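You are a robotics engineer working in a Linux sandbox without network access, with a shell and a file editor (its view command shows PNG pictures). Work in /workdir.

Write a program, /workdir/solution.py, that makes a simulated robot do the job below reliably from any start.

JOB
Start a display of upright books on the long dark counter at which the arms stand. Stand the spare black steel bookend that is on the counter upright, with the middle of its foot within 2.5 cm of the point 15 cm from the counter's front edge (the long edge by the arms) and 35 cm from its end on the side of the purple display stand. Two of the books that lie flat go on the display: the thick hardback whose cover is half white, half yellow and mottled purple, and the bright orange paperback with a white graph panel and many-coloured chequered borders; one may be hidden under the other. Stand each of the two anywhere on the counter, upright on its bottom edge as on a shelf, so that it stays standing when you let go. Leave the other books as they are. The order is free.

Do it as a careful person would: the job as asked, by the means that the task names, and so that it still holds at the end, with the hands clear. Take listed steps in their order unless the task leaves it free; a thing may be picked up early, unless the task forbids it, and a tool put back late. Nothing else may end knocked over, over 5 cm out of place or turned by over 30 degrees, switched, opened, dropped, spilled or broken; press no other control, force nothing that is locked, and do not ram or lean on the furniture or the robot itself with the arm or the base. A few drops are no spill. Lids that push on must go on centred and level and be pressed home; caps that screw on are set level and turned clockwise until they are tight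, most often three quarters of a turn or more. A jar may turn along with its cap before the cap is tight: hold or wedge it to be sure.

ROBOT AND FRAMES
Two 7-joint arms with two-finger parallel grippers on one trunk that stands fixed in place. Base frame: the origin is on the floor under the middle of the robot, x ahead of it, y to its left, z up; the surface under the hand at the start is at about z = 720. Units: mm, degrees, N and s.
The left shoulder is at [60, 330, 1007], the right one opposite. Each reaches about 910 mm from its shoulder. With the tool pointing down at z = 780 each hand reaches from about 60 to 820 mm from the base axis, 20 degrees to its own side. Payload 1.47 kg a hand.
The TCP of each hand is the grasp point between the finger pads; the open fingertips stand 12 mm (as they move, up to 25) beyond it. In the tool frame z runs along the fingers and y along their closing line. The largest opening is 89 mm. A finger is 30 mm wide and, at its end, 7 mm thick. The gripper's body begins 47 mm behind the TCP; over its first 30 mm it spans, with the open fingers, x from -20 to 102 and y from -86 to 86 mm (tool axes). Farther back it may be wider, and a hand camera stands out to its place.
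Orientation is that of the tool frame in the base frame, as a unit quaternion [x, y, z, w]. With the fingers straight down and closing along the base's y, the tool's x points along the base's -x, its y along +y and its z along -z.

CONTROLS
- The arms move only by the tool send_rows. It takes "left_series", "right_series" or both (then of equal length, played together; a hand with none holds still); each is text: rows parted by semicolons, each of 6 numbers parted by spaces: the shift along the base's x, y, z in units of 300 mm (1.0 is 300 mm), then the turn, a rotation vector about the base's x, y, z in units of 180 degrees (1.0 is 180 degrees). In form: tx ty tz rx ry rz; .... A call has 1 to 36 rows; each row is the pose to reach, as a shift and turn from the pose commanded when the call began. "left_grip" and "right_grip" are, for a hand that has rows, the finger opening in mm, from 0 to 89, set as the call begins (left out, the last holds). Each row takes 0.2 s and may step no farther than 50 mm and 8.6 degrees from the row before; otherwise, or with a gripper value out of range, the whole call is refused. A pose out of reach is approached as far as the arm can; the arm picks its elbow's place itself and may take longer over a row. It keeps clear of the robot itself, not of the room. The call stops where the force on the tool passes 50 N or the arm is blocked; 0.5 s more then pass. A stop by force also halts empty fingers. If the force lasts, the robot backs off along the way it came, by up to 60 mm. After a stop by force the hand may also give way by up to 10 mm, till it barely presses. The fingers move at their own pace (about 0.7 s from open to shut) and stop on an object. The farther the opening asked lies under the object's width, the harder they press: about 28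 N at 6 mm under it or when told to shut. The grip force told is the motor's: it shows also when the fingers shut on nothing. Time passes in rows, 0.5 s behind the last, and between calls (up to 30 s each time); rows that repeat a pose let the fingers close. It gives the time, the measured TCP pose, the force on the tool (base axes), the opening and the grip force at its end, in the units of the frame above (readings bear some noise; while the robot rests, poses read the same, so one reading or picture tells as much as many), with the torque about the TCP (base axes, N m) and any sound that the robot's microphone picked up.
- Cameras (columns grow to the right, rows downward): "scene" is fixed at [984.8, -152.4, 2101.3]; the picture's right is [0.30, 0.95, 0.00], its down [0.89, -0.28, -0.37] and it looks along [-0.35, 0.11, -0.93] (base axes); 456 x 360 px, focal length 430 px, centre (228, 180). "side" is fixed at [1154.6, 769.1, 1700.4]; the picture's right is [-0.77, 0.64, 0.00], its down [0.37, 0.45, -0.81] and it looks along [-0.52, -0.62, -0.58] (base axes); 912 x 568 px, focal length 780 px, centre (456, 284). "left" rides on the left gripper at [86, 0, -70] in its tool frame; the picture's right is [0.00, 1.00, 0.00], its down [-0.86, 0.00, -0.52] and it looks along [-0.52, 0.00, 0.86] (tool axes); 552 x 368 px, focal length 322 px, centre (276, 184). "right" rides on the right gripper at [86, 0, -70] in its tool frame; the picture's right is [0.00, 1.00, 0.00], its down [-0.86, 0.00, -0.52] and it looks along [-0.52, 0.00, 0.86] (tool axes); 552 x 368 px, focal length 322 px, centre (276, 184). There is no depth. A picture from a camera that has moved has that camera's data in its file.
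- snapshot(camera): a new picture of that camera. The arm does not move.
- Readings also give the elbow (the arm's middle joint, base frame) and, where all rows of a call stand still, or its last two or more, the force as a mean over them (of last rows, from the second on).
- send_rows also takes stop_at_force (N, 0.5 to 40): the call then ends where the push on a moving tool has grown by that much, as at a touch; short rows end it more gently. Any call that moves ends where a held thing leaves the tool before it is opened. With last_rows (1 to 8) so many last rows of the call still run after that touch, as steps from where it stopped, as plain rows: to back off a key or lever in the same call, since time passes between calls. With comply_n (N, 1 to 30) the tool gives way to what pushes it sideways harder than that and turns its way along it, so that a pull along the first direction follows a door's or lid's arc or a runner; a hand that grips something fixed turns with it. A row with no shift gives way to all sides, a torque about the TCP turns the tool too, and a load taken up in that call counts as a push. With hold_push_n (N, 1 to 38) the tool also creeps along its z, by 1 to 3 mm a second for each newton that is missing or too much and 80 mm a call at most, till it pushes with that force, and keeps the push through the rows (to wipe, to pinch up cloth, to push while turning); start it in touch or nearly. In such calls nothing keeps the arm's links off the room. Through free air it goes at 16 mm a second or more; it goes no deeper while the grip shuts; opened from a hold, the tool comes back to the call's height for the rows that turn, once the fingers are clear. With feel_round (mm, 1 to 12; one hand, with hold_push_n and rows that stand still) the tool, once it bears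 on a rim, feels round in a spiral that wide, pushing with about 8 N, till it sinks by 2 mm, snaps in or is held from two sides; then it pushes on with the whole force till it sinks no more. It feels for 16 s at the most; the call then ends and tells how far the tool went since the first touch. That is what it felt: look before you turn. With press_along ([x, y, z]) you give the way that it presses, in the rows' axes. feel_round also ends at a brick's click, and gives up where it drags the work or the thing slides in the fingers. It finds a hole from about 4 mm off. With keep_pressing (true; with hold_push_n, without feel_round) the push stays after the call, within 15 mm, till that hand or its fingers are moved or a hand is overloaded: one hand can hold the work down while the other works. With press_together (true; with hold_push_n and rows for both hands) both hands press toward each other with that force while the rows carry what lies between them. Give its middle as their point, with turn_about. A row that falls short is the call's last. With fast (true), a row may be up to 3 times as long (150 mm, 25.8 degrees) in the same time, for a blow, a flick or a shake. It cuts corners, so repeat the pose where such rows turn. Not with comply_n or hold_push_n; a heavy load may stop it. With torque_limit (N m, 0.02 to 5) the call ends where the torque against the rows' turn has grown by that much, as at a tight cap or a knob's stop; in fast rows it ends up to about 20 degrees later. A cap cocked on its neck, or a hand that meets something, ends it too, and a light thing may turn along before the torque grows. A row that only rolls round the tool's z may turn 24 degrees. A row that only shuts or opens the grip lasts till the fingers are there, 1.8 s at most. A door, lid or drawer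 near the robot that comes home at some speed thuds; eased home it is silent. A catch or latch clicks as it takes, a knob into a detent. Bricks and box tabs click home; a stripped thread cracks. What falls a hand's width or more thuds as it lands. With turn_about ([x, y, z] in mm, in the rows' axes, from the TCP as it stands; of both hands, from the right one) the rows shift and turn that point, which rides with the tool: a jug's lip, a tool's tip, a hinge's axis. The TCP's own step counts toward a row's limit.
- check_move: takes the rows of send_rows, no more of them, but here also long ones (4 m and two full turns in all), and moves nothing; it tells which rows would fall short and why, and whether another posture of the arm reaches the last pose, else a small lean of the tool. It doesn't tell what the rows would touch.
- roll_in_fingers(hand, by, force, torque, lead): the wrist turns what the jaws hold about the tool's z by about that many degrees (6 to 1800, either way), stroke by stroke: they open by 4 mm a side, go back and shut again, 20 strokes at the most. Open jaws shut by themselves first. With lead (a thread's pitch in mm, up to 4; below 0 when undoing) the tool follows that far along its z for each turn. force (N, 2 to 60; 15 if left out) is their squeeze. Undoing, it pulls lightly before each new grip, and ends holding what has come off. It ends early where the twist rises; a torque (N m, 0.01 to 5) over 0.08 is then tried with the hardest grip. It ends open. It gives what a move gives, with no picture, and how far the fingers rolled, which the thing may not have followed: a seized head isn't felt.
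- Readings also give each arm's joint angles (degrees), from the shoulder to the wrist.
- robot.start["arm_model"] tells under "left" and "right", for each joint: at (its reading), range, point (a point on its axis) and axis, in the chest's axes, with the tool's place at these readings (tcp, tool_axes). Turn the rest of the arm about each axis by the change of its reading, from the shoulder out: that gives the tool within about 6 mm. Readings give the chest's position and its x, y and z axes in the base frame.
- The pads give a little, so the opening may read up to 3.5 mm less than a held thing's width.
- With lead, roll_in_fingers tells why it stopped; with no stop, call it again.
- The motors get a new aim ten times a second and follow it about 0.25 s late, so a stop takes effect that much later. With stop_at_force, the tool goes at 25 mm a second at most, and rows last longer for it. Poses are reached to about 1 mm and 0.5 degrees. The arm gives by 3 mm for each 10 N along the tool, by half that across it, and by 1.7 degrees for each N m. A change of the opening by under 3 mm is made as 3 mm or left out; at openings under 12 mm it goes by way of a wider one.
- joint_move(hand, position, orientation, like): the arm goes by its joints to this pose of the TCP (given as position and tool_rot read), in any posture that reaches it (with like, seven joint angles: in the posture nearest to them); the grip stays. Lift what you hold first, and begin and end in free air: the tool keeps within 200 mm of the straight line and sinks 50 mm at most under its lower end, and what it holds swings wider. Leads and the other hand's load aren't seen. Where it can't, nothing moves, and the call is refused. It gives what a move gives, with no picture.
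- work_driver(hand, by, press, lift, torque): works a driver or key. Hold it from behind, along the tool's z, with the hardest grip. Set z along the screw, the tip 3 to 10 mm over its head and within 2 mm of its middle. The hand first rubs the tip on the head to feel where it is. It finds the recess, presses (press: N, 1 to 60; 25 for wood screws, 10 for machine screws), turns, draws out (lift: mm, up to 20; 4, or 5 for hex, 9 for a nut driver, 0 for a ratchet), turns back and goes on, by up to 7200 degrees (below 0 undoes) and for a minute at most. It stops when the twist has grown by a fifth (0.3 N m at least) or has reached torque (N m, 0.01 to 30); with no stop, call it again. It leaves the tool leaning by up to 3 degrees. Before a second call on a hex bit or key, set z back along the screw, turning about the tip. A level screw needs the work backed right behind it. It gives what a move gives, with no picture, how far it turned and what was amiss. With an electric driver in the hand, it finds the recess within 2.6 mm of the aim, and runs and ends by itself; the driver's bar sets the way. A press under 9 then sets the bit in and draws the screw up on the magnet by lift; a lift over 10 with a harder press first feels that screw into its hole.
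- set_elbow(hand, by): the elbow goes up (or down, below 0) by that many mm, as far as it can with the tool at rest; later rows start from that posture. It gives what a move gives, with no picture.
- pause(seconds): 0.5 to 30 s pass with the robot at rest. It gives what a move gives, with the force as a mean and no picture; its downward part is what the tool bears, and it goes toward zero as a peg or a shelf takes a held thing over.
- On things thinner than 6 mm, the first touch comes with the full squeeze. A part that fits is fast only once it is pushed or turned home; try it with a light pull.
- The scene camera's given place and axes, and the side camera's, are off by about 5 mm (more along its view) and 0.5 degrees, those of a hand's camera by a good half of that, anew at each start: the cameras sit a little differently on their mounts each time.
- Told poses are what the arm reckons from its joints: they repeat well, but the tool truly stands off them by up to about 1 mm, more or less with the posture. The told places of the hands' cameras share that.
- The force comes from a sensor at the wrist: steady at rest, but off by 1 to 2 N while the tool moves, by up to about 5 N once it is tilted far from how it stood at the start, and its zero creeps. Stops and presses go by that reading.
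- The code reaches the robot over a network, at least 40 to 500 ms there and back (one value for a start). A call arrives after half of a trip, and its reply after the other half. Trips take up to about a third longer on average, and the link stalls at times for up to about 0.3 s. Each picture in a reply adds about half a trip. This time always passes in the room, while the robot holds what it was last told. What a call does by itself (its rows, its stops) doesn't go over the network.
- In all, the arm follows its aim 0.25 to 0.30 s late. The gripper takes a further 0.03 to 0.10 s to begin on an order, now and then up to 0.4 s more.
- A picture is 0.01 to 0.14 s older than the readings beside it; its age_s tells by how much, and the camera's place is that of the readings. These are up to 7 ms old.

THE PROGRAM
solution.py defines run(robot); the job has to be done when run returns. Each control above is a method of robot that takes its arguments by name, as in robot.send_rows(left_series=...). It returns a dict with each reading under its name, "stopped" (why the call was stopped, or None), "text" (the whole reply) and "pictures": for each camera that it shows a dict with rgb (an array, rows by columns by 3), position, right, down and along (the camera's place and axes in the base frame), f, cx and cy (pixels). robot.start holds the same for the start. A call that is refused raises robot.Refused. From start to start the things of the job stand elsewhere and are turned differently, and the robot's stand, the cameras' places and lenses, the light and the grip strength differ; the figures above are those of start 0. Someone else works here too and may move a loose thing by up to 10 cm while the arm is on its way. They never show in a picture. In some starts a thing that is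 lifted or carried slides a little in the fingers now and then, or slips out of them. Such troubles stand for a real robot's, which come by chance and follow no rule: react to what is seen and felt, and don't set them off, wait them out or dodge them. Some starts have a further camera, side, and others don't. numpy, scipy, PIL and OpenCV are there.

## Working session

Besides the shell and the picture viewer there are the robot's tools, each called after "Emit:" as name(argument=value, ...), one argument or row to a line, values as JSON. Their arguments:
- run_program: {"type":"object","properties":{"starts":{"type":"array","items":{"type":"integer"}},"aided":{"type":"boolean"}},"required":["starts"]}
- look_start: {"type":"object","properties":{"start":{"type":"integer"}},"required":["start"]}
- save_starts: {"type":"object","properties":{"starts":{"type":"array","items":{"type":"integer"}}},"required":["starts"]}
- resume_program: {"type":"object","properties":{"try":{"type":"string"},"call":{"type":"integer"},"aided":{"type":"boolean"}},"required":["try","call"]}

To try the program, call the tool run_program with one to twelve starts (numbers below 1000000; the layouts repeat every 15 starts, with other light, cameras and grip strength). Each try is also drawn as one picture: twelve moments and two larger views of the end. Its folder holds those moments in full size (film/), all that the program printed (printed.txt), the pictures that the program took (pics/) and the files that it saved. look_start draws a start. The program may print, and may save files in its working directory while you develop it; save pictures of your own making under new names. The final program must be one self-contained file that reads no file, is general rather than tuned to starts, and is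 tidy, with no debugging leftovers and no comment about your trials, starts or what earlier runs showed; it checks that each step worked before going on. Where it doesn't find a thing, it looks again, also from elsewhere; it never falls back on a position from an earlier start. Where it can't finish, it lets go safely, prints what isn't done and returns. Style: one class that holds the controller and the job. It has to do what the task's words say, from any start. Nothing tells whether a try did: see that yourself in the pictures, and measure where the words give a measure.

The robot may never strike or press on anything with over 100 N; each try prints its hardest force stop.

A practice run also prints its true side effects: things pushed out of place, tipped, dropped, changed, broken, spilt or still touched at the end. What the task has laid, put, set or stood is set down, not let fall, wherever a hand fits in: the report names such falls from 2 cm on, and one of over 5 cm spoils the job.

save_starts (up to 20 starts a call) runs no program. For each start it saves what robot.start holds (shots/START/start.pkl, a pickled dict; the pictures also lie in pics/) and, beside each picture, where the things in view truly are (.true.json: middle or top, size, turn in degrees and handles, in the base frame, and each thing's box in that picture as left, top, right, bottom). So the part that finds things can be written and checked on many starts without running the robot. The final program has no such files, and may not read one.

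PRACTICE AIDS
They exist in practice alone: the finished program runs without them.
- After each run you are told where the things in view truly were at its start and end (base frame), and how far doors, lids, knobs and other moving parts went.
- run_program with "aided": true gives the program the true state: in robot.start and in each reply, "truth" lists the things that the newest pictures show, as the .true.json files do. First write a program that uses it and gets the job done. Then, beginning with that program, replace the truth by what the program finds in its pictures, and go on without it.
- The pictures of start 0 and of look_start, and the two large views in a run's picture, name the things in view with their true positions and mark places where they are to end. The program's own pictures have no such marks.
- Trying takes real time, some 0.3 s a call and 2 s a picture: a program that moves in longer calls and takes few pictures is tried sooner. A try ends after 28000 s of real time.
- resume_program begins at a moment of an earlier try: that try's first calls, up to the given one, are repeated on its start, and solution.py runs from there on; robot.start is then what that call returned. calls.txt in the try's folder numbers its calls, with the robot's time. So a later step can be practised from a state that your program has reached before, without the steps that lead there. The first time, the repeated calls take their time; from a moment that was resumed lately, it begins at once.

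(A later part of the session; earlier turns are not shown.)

```bash
cd /workdir && wc -l main.py && cat main.py
```

```text
746 main.py
"""Start a book display: put the bookend on its spot and stand two books up beside it.

Lengths are in mm, angles in degrees, forces in N, all in the robot's base frame.
"""
import cv2
import numpy as np
from scipy.ndimage import gaussian_filter1d
from scipy.optimize import minimize
from scipy.spatial.transform import Rotation

X, Y, Z = np.eye(3)

# The robot. Orientations are matrices whose columns are the tool's axes.
SIDE = {"left": 1, "right": -1}
OTHER = {"left": "right", "right": "left"}
LEFT_SHOULDER = np.array([60.0, 330.0])
EASY_REACH = 600                    # from the shoulder, with the fingers pointing down
OPEN = 89
DOWN = np.array([-X, Y, -Z]).T      # fingers down, closing along y
LEVEL = np.array([Y, Z, X]).T       # fingers ahead, one above the other
CAMERA_AT = np.array([86.0, 0.0, -70.0])
CAMERA_AXES = np.array([[0, 1, 0], [-0.857, 0, -0.516], [-0.516, 0, 0.857]]).T
WRIST_DOWN = [55, -5, -25, 95, 0, 90, -140]     # postures of the right arm
WRIST_LEVEL = [26, -6, 0, 150, -148, 59, 75]
FINGERTIP = np.array([15.0, 0.0, 25.0])         # the shut fingers' corner on the camera's side
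TOUCH_LEAN, TOUCH_DROP = 40, 29.0   # so leant, the shut fingers end this far below the TCP

# The counter. The purple display stand is at its left end.
COUNTER_Z = 720.0
CLEAR_Z = COUNTER_Z + 300           # a hand passes over all that stands on the counter
FROM_FRONT, FROM_END = 150, 350     # the bookend's spot
BOOK_PLACES = (150, 280)            # along the counter from that spot

# Places to look from: the camera, the point that it looks at, the hand's heading.
CORNER_LOOKS = [((280, 480, 1180), (280, 480), 70), ((330, 400, 1250), (330, 480), 40),
                ((250, 600, 1200), (300, 560), 90)]
FRONT_LOOKS = [((340, 200, 1250), (340, 200), 10), ((520, 300, 1170), (380, 180), 150),
               ((230, 230, 1200), (400, 330), 30)]
BACK_LOOKS = [((420, -160, 1220), (720, -160), -10), ((450, -330, 1200), (750, -100), -10),
              ((420, -50, 1220), (720, 150), -10), ((400, -380, 1220), (680, -400), -20)]

# The bookend: an upright plate with an arch, on a foot that is wide on one side
# of the plate and a narrow tongue on the other. Outlines are rows of a point
# (across the plate, and up it or toward the tongue) and the outward normal there.
PLATE_HEIGHT = 195
PLATE_TO_MIDDLE = 8                 # the foot's middle lies this far toward the tongue
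ARC = [(np.cos(a), np.sin(a)) for a in np.radians(range(30, 151, 30))]
PLATE_OUTLINE = np.array(
    [(62 * s, h, s, 0) for s in (-1, 1) for h in range(12, 180, 18)]
    + [(u, PLATE_HEIGHT, 0, 1) for u in range(-45, 46, 15)]
    + [(26 * s, h, -s, 0) for s in (-1, 1) for h in range(12, 90, 18)]
    + [(26 * c, 87 + 26 * s, -c, -s) for c, s in ARC]
    + [(u, 1, 0, -1) for u in (-52, -36, 36, 52)], float)
FOOT_OUTLINE = np.array(
    [(26 * s, n, s, 0) for s in (-1, 1) for n in range(6, 60, 6)]
    + [(26 * c, 53 + 26 * s, c, s) for c, s in ARC]
    + [(62 * s, -n, s, 0) for s in (-1, 1) for n in range(6, 54, 6)]
    + [(u, -61, 0, -1) for u in range(-48, 49, 6)], float)

# The books: width, height, thickness, and the back cover as coloured rectangles
# (left, right, top, bottom from its middle). A book's pose is the middle of that
# cover and a frame: x toward the spine, y out of the cover, z toward the bottom edge.
WHITE, CHEQUERED = (165, 172, 170), (140, 132, 92)
SIZE = {"hardback": (148, 212, 38), "paperback": (160, 216, 29)}
COVER = {
    "hardback": [(-74, 4, -106, 106, WHITE), (4, 74, -106, -27, (180, 143, 45)),
                 (4, 74, -27, 39, (105, 100, 103)), (4, 74, 39, 106, (95, 85, 80)),
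                 (-59, -28, 59, 76, (105, 110, 115)), (-20, -11, 63, 77, (80, 82, 86))],
    "paperback": [(-80, 80, -108, 108, (50, 38, 35)), (-76, 72, -108, 108, (170, 122, 15)),
                  (-80, 80, -108, -102, CHEQUERED), (-80, 80, 101, 108, CHEQUERED),
                  (-38, 57, -93, -82, (75, 70, 62)), (-59, 54, -13, 57, WHITE),
                  (18, 64, 69, 93, (145, 150, 153))],
}
GRIP_DEPTH = 38                     # of the TCP inside a book's top edge
PINCH_HEIGHT = 16                   # where fingertips press on a book that lies on the counter
PINCH_LEAN = {"left": 12, "right": 28}      # the left wrist stays above a standing book
CARRY_GAP = 12                      # between a carried thing and the counter


class BookDisplay:
    """Controller, sight and job. A step that cannot be done raises RuntimeError."""

    def __init__(self, robot):
        self.robot = robot
        self.readings = dict(robot.start)
        self.fixed_cameras = [c for c in ("scene", "side") if c in robot.start["pictures"]]
        self.counter = None         # its axes: x away from the front edge, y to the left
        self.goal = None
        self.done = set()

    # ---------------------------------------------------------------- the job

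    def run(self):
        try:
            self.do_job()
        except (RuntimeError, self.robot.Refused) as trouble:
            print("Stopped:", trouble)
            for hand in SIDE:
                self.let_go(hand)
        undone = [thing for thing in ("bookend", *SIZE) if thing not in self.done]
        print("Not done: " + ", ".join(undone) if undone else "The display stands.")

    def do_job(self):
        for hand in SIDE:
            self.rise(hand, CLEAR_Z + 100)
        self.find_counter()
        # The bookend goes first, as it may stand where the arm must be for the books.
        bookend = self.place_bookend(self.find_bookend())
        self.park("left")
        stood = {}
        for distance in BOOK_PLACES:
            spot = self.goal - distance * self.counter[:, 1]
            book = self.stand_book([b for b in SIZE if b not in stood], spot)
            stood[book] = spot
            self.check_book(book, spot)
        for book, spot in list(stood.items())[:-1]:
            self.check_book(book, spot)
        self.park("right")
        self.done.discard("bookend")
        self.place_bookend(self.inspect_bookend(*bookend[:2]) or self.find_bookend())
        self.park("left")

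    def find_counter(self):
        """Measure the counter's front left corner, and from it the bookend's spot."""
        for front_look, corner_look in zip(FRONT_LOOKS, CORNER_LOOKS):
            front, point, outward = self.find_edge(
                self.survey(*front_look), COUNTER_Z * Z, -X, np.arange(-480, -120, 1.5),
                np.arange(-500, 500, 6), np.arange(-10, 10.1, 0.25))
            end, corner, leftward = self.find_edge(
                [self.look_at("left", *corner_look)], point, np.cross(outward, Z),
                np.arange(250, 900, 1.5), np.arange(-240, -10, 3), [0])
            if min(front, end) > 0.06:
                self.counter = np.array([-outward, leftward, Z]).T
                self.goal = corner + self.counter @ [FROM_FRONT, -FROM_END, 0]
                return
        raise RuntimeError("the counter's corner was not found")

    def survey(self, camera, target, heading):
        """A picture from each hand, the right one's mirroring the left one's."""
        return [self.look_at(hand, np.multiply(camera, [1, side, 1]),
                             np.multiply(target, [1, side]), heading * side)
                for hand, side in SIDE.items()]

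    # ---------------------------------------------------------------- the bookend

    def find_bookend(self):
        places = self.goal + self.grid(np.arange(-120, 230, 8),
                                       np.arange(-850, 320, 8)) @ self.counter.T
        for look in FRONT_LOOKS:
            for hand in SIDE:
                self.park(hand)
            views = [self.snapshot(name) for name in self.fixed_cameras] + self.survey(*look)
            guesses = [self.fit_plate([view], places) for view in views]
            for score, place, angle in sorted(guesses, key=lambda guess: -guess[0]):
                bookend = self.inspect_bookend(place, angle) if score > 0.4 else None
                if bookend:
                    return bookend
        raise RuntimeError("the bookend was not found standing")

    def inspect_bookend(self, place, angle):
        """Look at the plate from both sides. Gives its place, its angle and the
        middle of its foot, or None if it does not stand near the given place."""
        around = np.arange(-128, 129, 8)
        for _ in range(3):
            hand, grip = self.plate_grip(place, angle)
            self.park(OTHER[hand])
            views = []
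            for aside in (90, -90):
                self.travel(hand, self.at_height(place + aside * grip[:, 1], CLEAR_Z), grip)
                views.append(self.snapshot(hand))
            places = place + self.grid(around, around)
            score, seen, seen_angle = self.fit_plate(views, places)
            if score < 0.6:
                score, seen, seen_angle = self.fit_plate(views[1:], places)
                if score < 0.5:
                    return None
            elif np.linalg.norm(seen - place) < 40 and np.cos(np.radians(2 * (seen_angle - angle))) > 0.8:
                return seen, seen_angle, self.foot_middle(views, seen, seen_angle)
            place, angle = seen, seen_angle
        return None

    def place_bookend(self, bookend):
        """Move the bookend until it is seen standing on its spot."""
        for _ in range(8):
            place, angle, middle = bookend
            if np.linalg.norm(middle - self.goal) < 10:
                self.done.add("bookend")
                return bookend
            hand, grip = self.plate_grip(place, angle)
            self.park(OTHER[hand])
            if self.grip_plate(hand, place, grip):
                # The right hand only brings it to where the left one reaches it.
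                target = self.goal if hand == "left" else self.goal * [1, 0, 1] - 30 * X
                square = self.counter @ self.turned(Z, 180) @ DOWN
                place = target - square @ grip.T @ (middle - place)
                angle = np.degrees(np.arctan2(square[1, 0], square[0, 0]))
                self.carry_bookend(hand, place, square)
            self.fingers(hand, 50)
            self.rise(hand)
            bookend = self.inspect_bookend(place, angle) or self.find_bookend()
        raise RuntimeError("the bookend could not be brought onto its spot")

    def plate_grip(self, place, angle):
        """The hand for a plate that stands so, and its orientation astride the plate."""
        hand = "left" if np.linalg.norm(place[:2] - LEFT_SHOULDER) < EASY_REACH else "right"
        heading = SIDE[hand] * ((SIDE[hand] * angle - 60) % 180 + 60)
        return hand, self.turned(Z, heading) @ DOWN

    def grip_plate(self, hand, place, grip):
        top = place + PLATE_HEIGHT * Z
        self.travel(hand, self.at_height(place, CLEAR_Z), grip)
        self.move(hand, top + 35 * Z, grip, step=25)
        if self.feel(hand, top - 30 * Z, 5):
            return False
        return 0.7 < self.fingers(hand, 0) < 7

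    def carry_bookend(self, hand, place, orientation):
        position = self.pose(hand)[0] + CARRY_GAP * Z
        self.move(hand, position, step=5)
        above = self.at_height(place, position[2])
        self.move(hand, above, step=20)
        self.travel(hand, above, orientation, rise=False, swing=5)
        self.set_down(hand, 5)

    # ---------------------------------------------------------------- the books

    def stand_book(self, books, spot):
        """Stand the topmost of these books on the spot, and tell which it was."""
        for _ in range(6):
            book, centre, frame = self.find_book(books)
            _, height, thickness = SIZE[book]
            if frame[0, 2] < 0.7:
                raise RuntimeError(f"the {book}'s top edge is turned away from the arms")
            if centre[2] - frame[2, 2] * height / 2 < COUNTER_Z + thickness + 30:
                upright = self.pinch_up(book, centre, frame)
            else:
                pose = self.measure_book(book, centre, frame)
                if not (pose and self.grip_book(book, *pose)):
                    continue
                upright = self.tip_up(book)
            if upright and self.carry_book(book, spot):
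                self.set_down("right", 10)
                for slack in (5, 40):
                    self.fingers("right", thickness + slack)
                self.rise("right", step=12)
                return book
            self.let_go("right")
            books = [book]
        raise RuntimeError("a book could not be picked up and carried")

    def find_book(self, books):
        """The highest of these books whose cover lies open to view, and its pose."""
        for camera, target, heading in BACK_LOOKS:
            self.fly(*self.aim(camera, target, heading), WRIST_DOWN)
            for name in ("right", *self.fixed_cameras):
                view = self.snapshot(name)
                found = []
                for book in books:
                    score, centre, frame = max((
                        self.match_cover(view, book, self.goal + self.counter @ [250, -270, height],
                                         LEVEL, 550, range(0, 360, 10)) for height in (100, 35)),
                        key=lambda match: match[0])
                    pose = self.inspect_book(book, centre, frame) if score > 0.65 else None
                    if pose:
                        found.append((book, *pose[:2]))
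                if found:
                    return max(found, key=lambda item: item[1][2])
        raise RuntimeError("not found lying flat: " + " or ".join(books))

    def inspect_book(self, book, centre, frame):
        """Look at a flat book from near by. Gives its pose and the camera's place, or None."""
        self.travel("right", *self.aim(centre + [-180, 0, 290], centre, -15))
        view = self.snapshot("right")
        _, centre, frame = self.match_cover(view, book, centre, frame, 130, range(-40, 41, 10))
        score, centre, frame = self.fit_cover(view, book, centre, frame, (0, 1, 2, 4))
        return (centre, frame, view["position"]) if score > 0.78 else None

    def measure_book(self, book, centre, frame):
        """Touch the cover for its height, then look again. Gives the pose, or None."""
        lean = self.turned(Z, -15) @ self.turned(Y, -TOUCH_LEAN) @ DOWN
        self.travel("right", centre + (TOUCH_DROP + 110) * Z, lean, rise=False, grip=0)
        self.move("right", centre + (TOUCH_DROP + 40) * Z, step=25)
        touched = self.feel("right", centre + (TOUCH_DROP - 30) * Z, 4, step=3)
        position = self.pose("right")[0]
        self.move("right", position + 110 * Z, step=30)
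        seen = self.inspect_book(book, centre, frame)
        if not touched or not seen or np.linalg.norm(seen[0] - centre) > 25:
            return None
        centre, frame, camera = seen
        sight = centre - camera
        return camera + sight * (position[2] - TOUCH_DROP - camera[2]) / sight[2], frame
< truncated lines 294-465 >
...t("right", centre + self.counter @ offset, centre, -180)
            seen = self.match_cover(view, book, centre, frame, 70, [0])[1]
            score = self.fit_cover(view, book, self.at_height(seen, centre[2]), frame, (0, 1, 5))[0]
            if score > 0.7:
                self.done.add(book)
                return
        raise RuntimeError(f"the {book} is not seen standing")

    # ---------------------------------------------------------------- moving

    def call(self, control, **arguments):
        reply = getattr(self.robot, control)(**arguments)
        self.readings.update(reply)
        return reply

    def pose(self, hand):
        return (np.array(self.readings[hand + "_position"], float),
                Rotation.from_quat(self.readings[hand + "_tool_rot"]).as_matrix())

    def force(self, hand):
        return np.array(self.readings[hand + "_contact_force"], float)

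    def follow(self, paths, **options):
        """Play a list of poses for each hand named. Tells why it stopped, if it did."""
        origins = {hand: self.pose(hand) for hand in paths}
        for first in range(0, max(map(len, paths.values())), 36):
            for hand, path in paths.items():
                (start, held), part = origins[hand], path[first:first + 36]
                rows = [np.r_[(position - start) / 300, self.turn_of(orientation @ held.T) / 180]
                        for position, orientation in part]
                options[hand + "_series"] = ";".join(" ".join(map("{:.5f}".format, row)) for row in rows)
                origins[hand] = part[-1]
            stopped = self.call("send_rows", **options)["stopped"]
            if stopped:
                return stopped
        return None

    def line(self, start, end, step=40, swing=7):
        """The poses that lead straight from one pose to another, so many mm and degrees apart."""
        shift, turn = end[0] - start[0], self.turn_of(end[1] @ start[1].T)
        count = int(max(np.linalg.norm(shift) / step, np.linalg.norm(turn) / swing)) + 1
        return [(start[0] + share * shift, self.turned(turn, share) @ start[1])
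                for share in np.arange(1, count + 1) / count]

    def move(self, hand, position, orientation=None, step=40, swing=7, grip=None, **options):
        """Go straight to a pose. Tells why it stopped, if it did."""
        start = self.pose(hand)
        end = position, start[1] if orientation is None else orientation
        if grip is not None:
            options[hand + "_grip"] = grip
        return self.follow({hand: self.line(start, end, step, swing)}, **options)

    def feel(self, hand, position, force, step=5):
        """Move slowly until something is touched. Tells whether something was."""
        return bool(self.move(hand, position, step=step, stop_at_force=force))

    def fingers(self, hand, opening):
        self.follow({hand: [self.pose(hand)] * 4}, **{hand + "_grip": opening})
        return self.readings[hand + "_finger_gap"]

    def rise(self, hand, height=CLEAR_Z, step=25):
        position = self.pose(hand)[0]
        if position[2] < height - 5:
            self.move(hand, self.at_height(position, height), step=step)

    def travel(self, hand, position, orientation, rise=True, **options):
        """Move a hand that points down through free air, its wrist turning the way it has room to."""
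        if rise:
            self.rise(hand)
            options["grip"] = OPEN
        start, held = self.pose(hand)
        side = SIDE[hand]
        before, after = [side * ((side * np.degrees(np.arctan2(-r[0, 1], r[1, 1])) + 60) % 360 - 60)
                         for r in (held, orientation)]
        if abs(after - before) > 120:
            self.move(hand, (start + position) / 2, self.turned(Z, (after - before) / 2) @ held, **options)
        self.move(hand, position, orientation, **options)

    def fly(self, position, orientation, posture):
        """Take the empty right hand to a pose by its joints, into the given posture."""
        self.rise("right", CLEAR_Z + 60)
        self.fingers("right", OPEN)
        for _ in range(6):
            try:
                self.call("joint_move", hand="right", position=position.tolist(), like=posture,
                          orientation=Rotation.from_matrix(orientation).as_quat().tolist())
            except self.robot.Refused:
                # No way was found from here; seek one from a little farther aside.
                self.move("right", self.pose("right")[0] + [0, -50, 15])
            if np.linalg.norm(self.pose("right")[0] - position) < 20:
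                return
        raise RuntimeError("the right arm did not get into its posture")

    def park(self, hand):
        position = np.array([330, 480 * SIDE[hand], CLEAR_Z + 130])
        if np.linalg.norm(self.pose(hand)[0] - position) > 10:
            self.travel(hand, position, self.turned(Z, 80 * SIDE[hand]) @ DOWN)

    def set_down(self, hand, force):
        """Lower what the hand holds until the counter bears it."""
        if not self.feel(hand, self.pose(hand)[0] - (CARRY_GAP + 30) * Z, force, step=3):
            raise RuntimeError("the counter was not felt under the load")
        self.move(hand, self.pose(hand)[0] - Z)

    def let_go(self, hand):
        """Lower whatever the hand holds, open it and draw it clear."""
        try:
            position, orientation = self.pose(hand)
            if position[2] < CLEAR_Z - 20:
                if self.readings[hand + "_grasp_force"] > 5 and self.readings[hand + "_finger_gap"] > 0.7:
                    self.feel(hand, self.at_height(position, COUNTER_Z + 70), 6)
                self.fingers(hand, min(self.readings[hand + "_finger_gap"] + 25, OPEN))
                self.feel(hand, self.pose(hand)[0] - 70 * orientation[:, 2], 10)
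                self.rise(hand, CLEAR_Z + 60)
        except self.robot.Refused as refusal:
            print(f"The {hand} hand could not be drawn clear:", refusal)

    # ---------------------------------------------------------------- seeing

    def aim(self, camera, target, heading):
        """The tool's pose that puts its camera there, looking at the target
        (a point on the counter, if no height is given)."""
        along = np.append(target, COUNTER_Z)[:3] - camera
        along /= np.linalg.norm(along)
        down = np.cross(along, self.turned(Z, heading) @ Y)
        down /= np.linalg.norm(down)
        axes = np.array([np.cross(down, along), down, along]).T
        orientation = Rotation.from_matrix(axes @ CAMERA_AXES.T).as_matrix()
        return camera - orientation @ CAMERA_AT, orientation

    def look_at(self, hand, camera, target, heading):
        self.travel(hand, *self.aim(camera, target, heading))
        return self.snapshot(hand)

    def snapshot(self, camera):
        """A new picture with its camera's data. A hand's own fingers are blanked out."""
        picture = self.call("snapshot", camera=camera)["pictures"][camera]
        view = {key: np.asarray(picture[key], "f4") for key in ("position", "f", "cx", "cy")}
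        view["axes"] = np.array([picture[key] for key in ("right", "down", "along")], "f4").T
        rgb = cv2.GaussianBlur(np.asarray(picture["rgb"], "f4"), (0, 0), 0.8)
        if camera in SIDE:
            v, u = np.indices(rgb.shape[:2])
            rgb[(v - view["cy"] > 0.12 * view["f"]) & (abs(u - view["cx"]) > 0.32 * view["f"])] = np.nan
        view["grey"] = np.log(rgb.mean(2) + 8)
        view["tones"] = self.tones(rgb)
        return view

    @staticmethod
    def tones(rgb):
        """Brightness, yellowness and redness, as logarithms so that exposure only shifts them."""
        red, green, blue = np.moveaxis(np.log(rgb + 15), -1, 0)
        return np.stack([2.5 * green, (red + green) / 2 - blue, red - green], -1)

    @staticmethod
    def sample(view, layer, points):
        """A layer's values where the camera sees a table of points; NaN where it does not."""
        seen = (points.astype("f4") - view["position"]) @ view["axes"]
        scale = view["f"] / np.maximum(seen[..., 2], 1)
        return cv2.remap(view[layer], seen[..., 0] * scale + (view["cx"] - 0.5),
                         seen[..., 1] * scale + (view["cy"] - 0.5), cv2.INTER_LINEAR,
                         borderValue=(np.nan,) * 3)

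    def find_edge(self, views, origin, outward, offsets, along, angles):
        """The straight edge between the plain dark counter and the brighter floor that
        faces about outward. Gives its score, a point on it and its outward normal."""
        inside = (offsets < offsets[:, None] - 18) & (offsets > offsets[:, None] - 120)
        edges = []
        for angle in angles:
            normal = self.turned(Z, angle) @ outward
            points = origin + offsets[:, None, None] * normal + np.outer(along, np.cross(Z, normal))
            steps = np.nan_to_num(np.hstack([self.sample(view, "grey", points + 4 * normal)
                                             - self.sample(view, "grey", points - 4 * normal)
                                             for view in views]))
            contrast = gaussian_filter1d(np.clip(steps, 0, 0.4).mean(1), 2)
            clutter = abs(np.clip(steps, -0.4, 0.4).mean(1))
            scores = contrast - (inside * clutter).max(1)
            edges.append((scores.max(), origin + offsets[scores.argmax()] * normal, normal))
        return max(edges, key=lambda edge: edge[0])

    def outline_steps(self, view, outline, places, axes, margin):
        """How much brighter the picture is outside an outline than inside, for each place."""
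        outer, inner = [self.sample(view, "grey", places[:, None].astype("f4")
                                    + ((outline[:, :2] + m * outline[:, 2:]) @ axes).astype("f4"))
                        for m in (margin, -margin)]
        return np.nan_to_num(outer - inner)

    def fit_plate(self, views, places):
        """The dark upright plate that fits the views best: its score, place and angle."""
        angles = np.arange(0, 180, 10)
        for margin, finer in ((9, 2), (5, 0.7), (3.5, 0)):
            scores = np.array([
                np.mean([np.clip(self.outline_steps(view, PLATE_OUTLINE, places,
                                                    np.array([across, Z]), margin) / 0.3, -1, 1)
                         for view in views], (0, 2))
                for across in self.turned(Z, angles) @ X])
            best_angle, best_place = np.unravel_index(scores.argmax(), scores.shape)
            place, angle = places[best_place], angles[best_angle]
            around = np.arange(-5, 6) * finer
            places, angles = place + self.grid(around, around), angle + around
        return scores.max(), place, angle

    def foot_middle(self, views, place, angle):
        """The middle of the bookend's foot, by which side of the plate its tongue shows on."""
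        around = np.arange(-3, 4)
        places = place + self.grid(around, around) + 2 * Z
        axes = self.turned(Z, angle).T[:2]
        ahead, behind = [
            np.mean([np.minimum(abs(self.outline_steps(view, FOOT_OUTLINE, places, side * axes, 2))
                                / 0.12, 1).mean(1).max() for view in views]) for side in (1, -1)]
        return place + axes[1] * PLATE_TO_MIDDLE * np.clip((ahead - behind) / 0.1, -1, 1)

    def cover_model(self, book, cell):
        """The cover's tones in cells of that size, and the cells' places in the book's frame."""
        width, height, _ = SIZE[book]
        cover = np.zeros((height, width, 3), "f4")
        for left, right, top, bottom, colour in COVER[book]:
            cover[top + height // 2:bottom + height // 2, left + width // 2:right + width // 2] = colour
        cover = cv2.resize(cv2.GaussianBlur(cover, (0, 0), cell / 2),
                           (width // cell, height // cell), interpolation=cv2.INTER_AREA)
        across, along = np.meshgrid(*[np.arange(cell / 2, size, cell) - size / 2
                                      for size in (width, height)])
        return self.tones(cover), np.stack([across, 0 * across, along], -1)

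    def match_cover(self, view, book, origin, frame, reach, angles):
        """Search the plane of a pose for the cover. Gives the best score and its pose."""
        model = self.cover_model(book, 4)[0]
        span = np.arange(-reach - 110, reach + 111, 4.0)
        across, along = np.meshgrid(span, span)
        plane = np.stack([across, 0 * across, along], -1)
        grain = 0.05 * (np.indices(plane.shape).sum(0) % 2).astype("f4")  # blank parts match nothing
        matches = []
        for turned in frame @ self.turned(Y, np.array(angles)):
            flat = self.sample(view, "tones", origin + plane @ turned.T)
            flat = np.where(np.isnan(flat), np.nanmean(view["tones"][::8, ::8], (0, 1)), flat) + grain
            _, score, _, (u, v) = cv2.minMaxLoc(cv2.matchTemplate(flat, model, cv2.TM_CCOEFF_NORMED))
            middle = plane[v:v + model.shape[0], u:u + model.shape[1]].mean((0, 1))
            matches.append((score, origin + turned @ middle, turned))
        return max(matches, key=lambda match: match[0])

    def fit_cover(self, view, book, centre, frame, free):
        """Refine a cover's pose. Free lists what may change: 0 to 2 shifts along the
        book's axes, 3 to 5 turns about them. Gives the correlation and the pose."""
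        model, points = [table[2:-2, 2:-2] for table in self.cover_model(book, 2)]

        def pose(values):
            change = np.zeros(6)
            change[list(free)] = values
            return centre + frame @ change[:3], frame @ Rotation.from_rotvec(change[3:] / 100).as_matrix()

        def misfit(values):
            middle, axes = pose(values)
            seen = self.sample(view, "tones", middle + points @ axes.T)
            shown = np.isfinite(seen).all(-1)
            if shown.mean() < 0.3:
                return 0.0
            a, b = [table[shown] - table[shown].mean(0) for table in (seen, model)]
            return -(a * b).sum() / np.sqrt((a * a).sum() * (b * b).sum() + 1e-6) * min(shown.mean() / 0.7, 1)

        simplex = 8 * np.eye(len(free) + 1, len(free), -1)
        best = minimize(misfit, simplex[0], method="Nelder-Mead",
                        options={"initial_simplex": simplex, "xatol": 0.2, "fatol": 1e-4})
        return -best.fun, *pose(best.x)

    # ---------------------------------------------------------------- geometry

    @staticmethod
    def turned(axis, degrees):
        return Rotation.from_rotvec(np.multiply.outer(degrees, axis), degrees=True).as_matrix()

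    @staticmethod
    def turn_of(matrix):
        return Rotation.from_matrix(matrix).as_rotvec(degrees=True)

    @staticmethod
    def at_height(point, z):
        return np.array([point[0], point[1], z], float)

    @staticmethod
    def grid(xs, ys):
        return np.stack(np.meshgrid(xs, ys, [0.0]), -1).reshape(-1, 3)


def run(robot):
    BookDisplay(robot).run()
```

```bash
cd /workdir && cat dev.py e5.py lg.sh ev.sh && ls runs
```

```text
import pickle, traceback, sys
np.set_printoptions(precision=1, suppress=True, linewidth=250)
LOG = open('log.txt', 'w')
def _log(*a): print(*a, file=LOG, flush=True)
class Dev(BookDisplay):
    truth = {}; n = 0
    def call(s, control, **a):
        r = super().call(control, **a)
        for th in r.get('truth') or []: s.truth[th['name']] = th
        who = ['', '', 'x'] + [f.name for f in traceback.extract_stack()[:-1] if hasattr(BookDisplay, f.name) and f.name not in ('run', 'do_job', 'follow')]
        s.n += 1
        if control == 'snapshot':
            pickle.dump((r['pictures'][a['camera']], s.truth, {k: v for k, v in s.readings.items() if k != 'pictures'}), open('snap_%03d_%s_%s.pkl' % (s.n, a['camera'], who[-2].replace('_', '') if who[-2] != 'look_at' else who[-3].replace('_', '')), 'wb'))
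            _log(s.n, 'snap', a['camera']); return r
        h = a.get('hand') or ('left' if 'left_series' in a else 'right')
        p, R = s.pose(h); tt = ''
        near = [t for k, t in s.truth.items() if k in ('spare bookend', 'writing handbook hardback', 'highland journeys paperback')]
        if near:
            t = min(near, key=lambda t: np.linalg.norm(t['centre'] - p - 70 * R[:, 2]))
            tt = '%s %s y%d t%d rel %s' % (t['name'][:2], [int(x) for x in t['centre']], t['yaw'], t['tilt'], (R.T @ (t['centre'] - p)).round().astype(int).tolist())
        f = lambda v: ' '.join('%g' % x for x in v)
        _log(s.n, '/'.join(who[-3:]), h[0], r['time_s'], f(p.round()), 'F', f(r[h + '_contact_force']), 'T', f(r[h + '_wrist_torque']), 'gap', r[h + '_finger_gap'], round(r[h + '_grasp_force']), 'J', f(np.round(r[h + '_joint angles'])), tt, ('STOP ' + r['stopped'][-70:]) if r['stopped'] else '', *[v for k, v in r.items() if 'sound' in k or 'hear' in k])
        return r
def _wrap(name):
    def w(s, *a, **k):
        r = getattr(BookDisplay, name)(s, *a, **k)
        def sh(x):
            if isinstance(x, np.ndarray): return x[:, 2].round(2).tolist() if x.ndim == 2 else x.round(1).tolist()
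            return round(float(x), 2) if isinstance(x, (float, np.floating)) else x
        _log('   >', name, *[x for x in a if isinstance(x, str)], [sh(x) for x in r] if isinstance(r, tuple) else sh(r), s.goal if name == 'find_counter' else '')
        return r
    setattr(Dev, name, w)
for _n in 'find_edge find_counter fit_plate inspect_bookend grip_plate match_cover fit_cover measure_book grip_book take_edge watch_book tip_up pinch_up carry_book check_book'.split(): _wrap(_n)
def run(robot):
    Dev(robot).run()

import random
class Drop(Dev):
    """test only: lets each book go once during the level move"""
    dropped = set()
    def bring(s, book, path):
        if book not in s.dropped:
            s.dropped.add(book)
            rnd = random.Random(int(s.readings['time_s'] * 10)); k = len(path) - rnd.randint(4, 9)
            s.follow({"right": path[:k]}); _log('   > DROP', book, k, len(path))
            s.follow({"right": path[k:] + [(path[-1][0] - 30 * X, path[-1][1])]}, right_grip=89); s.fingers("right", 0)
            return s.holds(book, 25)
        return super().bring(book, path)
def run(robot):
    Drop(robot).run()
sed -e 's/ J [-0-9 ]* \([a-z]\)/ \1/' -e 's/ J [-0-9 ]*$//' -e 's/STOP ommanded pose.*/STOP/' runs/$1/log.txt | cut -c1-${3:-170} | awk -v a=${2%-*} -v b=${2#*-} '/^[0-9]/{n=$1} n>=a&&n<=b'
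grep -E "> (DROP|tip_up|pinch_up|carry_book|grip_book|take_edge|measure_book)|pinch_up/move_both|grip_standing/fingers|let_go/rise|grip_book/move.*gap 2[0-9]\." runs/$1/log.txt | sed -e 's/ J [-0-9 ]* \([a-z]\)/ \1/' -e 's/ T [-0-9. ]* gap/ gap/' -e 's/STOP.*/STOP/' -e 's/stand_book.//' -e 's/rel .*\]//' | cut -c1-${2:-130}
002_start0
003_start0
004_start0
004_start5
005_start0
005_start1
005_start10
005_start12
005_start14
005_start2
005_start3
005_start4
005_start6
005_start7
005_start8
005_start9
006_start18
006_start24
006_start29
006_start3
006_start9
007_start14
008_start14
009_start0
009_start9
010_start101
010_start102
010_start103
010_start104
010_start105
010_start106
010_start107
010_start108
010_start109
010_start110
010_start111
010_start112
011_start103
011_start109
011_start112
012_start113
012_start114
012_start115
012_start116
012_start117
012_start118
012_start119
012_start120
012_start121
012_start122
012_start123
012_start124
013_start118
014_start117
015_start117
016_start114
016_start117
016_start118
016_start120
016_start121
017_start114
017_start115
017_start117
017_start118
017_start121
```

```bash
cd /workdir && sed -n 268,475p main.py
```

```text
        raise RuntimeError("not found lying flat: " + " or ".join(books))

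    def inspect_book(self, book, centre, frame):
        """Look at a flat book from near by. Gives its pose and the camera's place, or None."""
        self.travel("right", *self.aim(centre + [-180, 0, 290], centre, -15))
        view = self.snapshot("right")
        _, centre, frame = self.match_cover(view, book, centre, frame, 130, range(-40, 41, 10))
        score, centre, frame = self.fit_cover(view, book, centre, frame, (0, 1, 2, 4))
        return (centre, frame, view["position"]) if score > 0.78 else None

    def measure_book(self, book, centre, frame):
        """Touch the cover for its height, then look again. Gives the pose, or None."""
        lean = self.turned(Z, -15) @ self.turned(Y, -TOUCH_LEAN) @ DOWN
        self.travel("right", centre + (TOUCH_DROP + 110) * Z, lean, rise=False, grip=0)
        self.move("right", centre + (TOUCH_DROP + 40) * Z, step=25)
        touched = self.feel("right", centre + (TOUCH_DROP - 30) * Z, 4, step=3)
        position = self.pose("right")[0]
        self.move("right", position + 110 * Z, step=30)
        seen = self.inspect_book(book, centre, frame)
        if not touched or not seen or np.linalg.norm(seen[0] - centre) > 25:
            return None
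        centre, frame, camera = seen
        sight = centre - camera
        return camera + sight * (position[2] - TOUCH_DROP - camera[2]) / sight[2], frame

    def grip_book(self, book, centre, frame):
        """Take a flat book by its top edge and lift it a little. Tells whether that worked."""
        _, height, thickness = SIZE[book]
        inward = frame[:, 2]
        edge = centre - inward * height / 2 - Z * thickness / 2
        ahead = edge - 70 * inward
        self.fly(self.at_height(ahead, CLEAR_Z + 60), frame, WRIST_LEVEL)
        before = self.watch_book(book, centre, frame)
        self.move("right", ahead + 50 * Z, frame, grip=thickness + 20)
        # The lower finger keeps close under the book, clear of those that lie lower.
        if not self.feel("right", ahead + 5 * Z, 5):
            empty = self.force("right")[2]
            self.reach_in(edge + 5 * Z, inward)
            after = self.watch_book(book, centre, frame)
            moved = before is not None and after is not None and np.linalg.norm(after - before) > 15
            if not moved and self.take_edge(book, edge, inward):
                self.move("right", self.pose("right")[0] + 15 * Z, step=4)
                if self.holds(book) and self.force("right")[2] < empty - 3:
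                    return True
                self.feel("right", self.pose("right")[0] - 15 * Z, 10)
                self.fingers("right", thickness + 12)
        self.move("right", self.pose("right")[0] - 100 * inward, step=12)
        self.rise("right", CLEAR_Z + 60)
        return False

    def reach_in(self, edge, inward):
        """Slide the open fingers over the edge, as deep as the book below lets them."""
        if self.feel("right", edge + GRIP_DEPTH * inward, 4, step=3):
            self.move("right", self.pose("right")[0] - 4 * inward)  # they lengthen as they shut

    def take_edge(self, book, edge, inward):
        """Shut the fingers on the edge. If they are not deep enough on the book,
        draw it out by what is missing and take it anew."""
        for _ in range(3):
            position = self.at_height(self.pose("right")[0], edge[2])
            missing = GRIP_DEPTH - (position - edge) @ inward
            if missing > GRIP_DEPTH + 16:
                return False
            self.move("right", position, step=2, grip=0)
            self.fingers("right", 0)
            if not self.holds(book):
                break
            if missing < 4:
                return True
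            position = self.pose("right")[0]
            self.move("right", position - (missing + 6) * inward + Z, step=5)
            edge = edge + inward * ((self.pose("right")[0] - position) @ inward)
            self.fingers("right", SIZE[book][2] + 10)
            self.reach_in(edge, inward)
        self.fingers("right", SIZE[book][2] + 12)
        return False

    def watch_book(self, book, centre, frame):
        """Where the scene camera sees a flat book, or None if it is hidden from it."""
        view = self.snapshot("scene")
        _, centre, frame = self.match_cover(view, book, centre, frame, 130, range(-30, 31, 10))
        score, centre, _ = self.fit_cover(view, book, centre, frame, (0, 2, 4))
        return centre if score > 0.75 else None

    def tip_up(self, book):
        """Draw the held book off its pile, rest its bottom edge on the counter and
        tip it upright about that edge. Tells whether it is still held."""
        _, height, thickness = SIZE[book]
        start = self.pose("right")
        inward = self.counter[:, 0]
        front = start[0] + inward * ((self.goal - start[0]) @ inward + 30)
        clear = front + 35 * inward, self.pitched(0, -12)
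        bottom = self.pitched(21) @ [0, -thickness / 2, height - GRIP_DEPTH]
        low = self.at_height(front, COUNTER_Z + 6 - bottom[2]), self.pitched(21)
        laden = self.force("right")[2]
        if not self.bring(book, self.line(start, clear, step=22) + self.line(clear, low, swing=6)):
            return False
        for pitch in (50, 90):
            if self.force("right")[2] < laden + 3:
                self.set_down("right", 4)
            position, axes = self.pose("right")
            underside = position - axes[:, 1] * thickness / 2
            pivot = underside + axes[:, 2] * (COUNTER_Z - underside[2]) / axes[2, 2]
            turns = self.line((pivot, axes), (pivot + 2 * Z, self.pitched(pitch)), swing=4)
            if not self.bring(book, [(p + r @ axes.T @ (position - pivot), r) for p, r in turns]):
                return False
        return True

    def pitched(self, pitch, yaw=-20):
        """The level hand turned down so far. The yaw keeps its wrist off the straight posture."""
        return self.counter @ self.turned(Z, yaw) @ self.turned(Y, pitch) @ LEVEL

    def pinch_up(self, book, centre, frame):
        """Stand up a book that has fallen onto the counter: both hands press their
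        fingertips on its sides near the top edge, draw it into the open and swing it
        up. Then the right hand takes it from above. Tells whether it holds it."""
        width, height, thickness = SIZE[book]
        inward = self.counter[:, 0]
        heading = self.turned(Z, np.degrees(np.arctan2(frame[1, 2], frame[0, 2])))
        pinch = self.at_height(centre - frame[:, 2] * (height / 2 - 25), COUNTER_Z + PINCH_HEIGHT)
        pivot = self.at_height(pinch + inward * ((self.goal - pinch) @ inward + 160), COUNTER_Z)
        # The swing is a little too wide, so that the book ends hanging straight.
        arc = [(pivot + self.counter @ self.turned(Y, angle) @ [18 - height, 0, PINCH_HEIGHT], self.counter)
               for angle in range(8, 91, 3)]
        above, low, lifted = [(self.at_height(pinch, z), heading) for z in (CLEAR_Z, pinch[2], arc[0][0][2])]
        seated = arc[-1][0] - 15 * Z, self.counter
        path = (self.line(low, lifted, step=6) + self.line(lifted, arc[0], step=12, swing=2)
                + arc + self.line(arc[-1], seated, step=3))
        gaps = np.linspace(width + 60, width - 24, 12)
        for hand in SIDE:
            self.travel(hand, *self.pinching(hand, *above, gaps[0]))
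            self.fingers(hand, 0)
        descent = [(*pose, gaps[0]) for pose in self.line(above, low, step=10)]
        swing = ([(*low, gap) for gap in gaps] + [(*pose, gaps[-1]) for pose in path]
                 + [(*seated, gap) for gap in gaps[::-1]])
        swung = self.move_both(descent, stop_at_force=6) and self.move_both(swing)
        for hand in SIDE:
            self.rise(hand)
        self.park("left")
        return swung and self.grip_standing(book, pivot + inward * thickness / 2)

    def pinching(self, hand, middle, axes, gap):
        """A hand's pose when the shut fingertips of both stand that gap apart about the middle."""
        orientation = axes @ self.turned(Z, 90 * SIDE[hand]) @ self.turned(Y, PINCH_LEAN[hand]) @ DOWN
        return middle + axes[:, 1] * SIDE[hand] * gap / 2 - orientation @ FINGERTIP, orientation

    def move_both(self, steps, **options):
        """Take both hands through these pinching poses. Tells whether they got to the last."""
        paths = {hand: [self.pinching(hand, *step) for step in steps] for hand in SIDE}
        return not self.follow(paths, **options) and all(
            np.linalg.norm(self.pose(hand)[0] - path[-1][0]) < 6 for hand, path in paths.items())

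    def grip_standing(self, book, place):
        top = place + SIZE[book][1] * Z
        self.travel("right", top + 50 * Z, self.pitched(90, 0))
        if not self.feel("right", top - GRIP_DEPTH * Z, 3):
            self.fingers("right", 0)
        return self.holds(book)

    def carry_book(self, book, spot):
        """Bring the upright book over the spot, just above the counter, and take it
        anew whenever it rests on the counter. Tells whether it is still held."""
        _, height, thickness = SIZE[book]
        grip_z = COUNTER_Z + height - GRIP_DEPTH
        end = self.at_height(spot, grip_z + CARRY_GAP), self.pitched(90, -90)
        for number, (position, orientation) in enumerate(self.line(self.pose("right"), end, 80, 20)):
            if number == 0 or self.force("right")[2] > -4:
                self.set_down("right", 6)
                self.fingers("right", thickness + 6)
                self.move("right", self.at_height(self.pose("right")[0], grip_z), step=8)
                self.fingers("right", 0)
                self.move("right", self.pose("right")[0] + CARRY_GAP * Z, step=5)
            goal = self.at_height(position, end[0][2]), orientation
            if not self.bring(book, self.line(self.pose("right"), goal, step=18, swing=4)):
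                return False
        return True

    def bring(self, book, path):
        """Follow a path with a book in the right hand. Tells whether it is still held."""
        stopped = self.follow({"right": path})
        held = self.holds(book, slack=25)   # a book that sags wedges the fingers apart
        if held and stopped:
            raise RuntimeError(f"the {book} could not be carried on")
        return held

    def holds(self, book, slack=5):
        return -5 < self.readings["right_finger_gap"] - SIZE[book][2] < slack

    def check_book(self, book, spot):
        """See that the back cover stands upright over the spot, the right way up."""
        self.done.discard(book)
        _, height, thickness = SIZE[book]
        frame = self.counter @ self.turned(Z, 180) @ DOWN
        centre = spot + Z * height / 2 + frame[:, 1] * thickness / 2
        for offset in ((0, -150, 300), (90, -190, 300), (-50, -110, 320)):
            view = self.look_at("right", centre + self.counter @ offset, centre, -180)
            seen = self.match_cover(view, book, centre, frame, 70, [0])[1]
            score = self.fit_cover(view, book, self.at_height(seen, centre[2]), frame, (0, 1, 5))[0]
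            if score > 0.7:
                self.done.add(book)
                return
        raise RuntimeError(f"the {book} is not seen standing")

    # ---------------------------------------------------------------- moving

    def call(self, control, **arguments):
        reply = getattr(self.robot, control)(**arguments)
        self.readings.update(reply)
```

```bash
cd /workdir && sh ev.sh 017_start117; grep -n "DROP" runs/017_start117/log.txt
```

```text
   > measure_book hardback [[778.8, -123.8, 849.5], [1.0, -0.01, 0.0]] 
   > take_edge hardback True 
   > grip_book hardback True 
   > DROP hardback 3 12
   > tip_up hardback True 
   > carry_book hardback True 
115:   > DROP hardback 3 12
```

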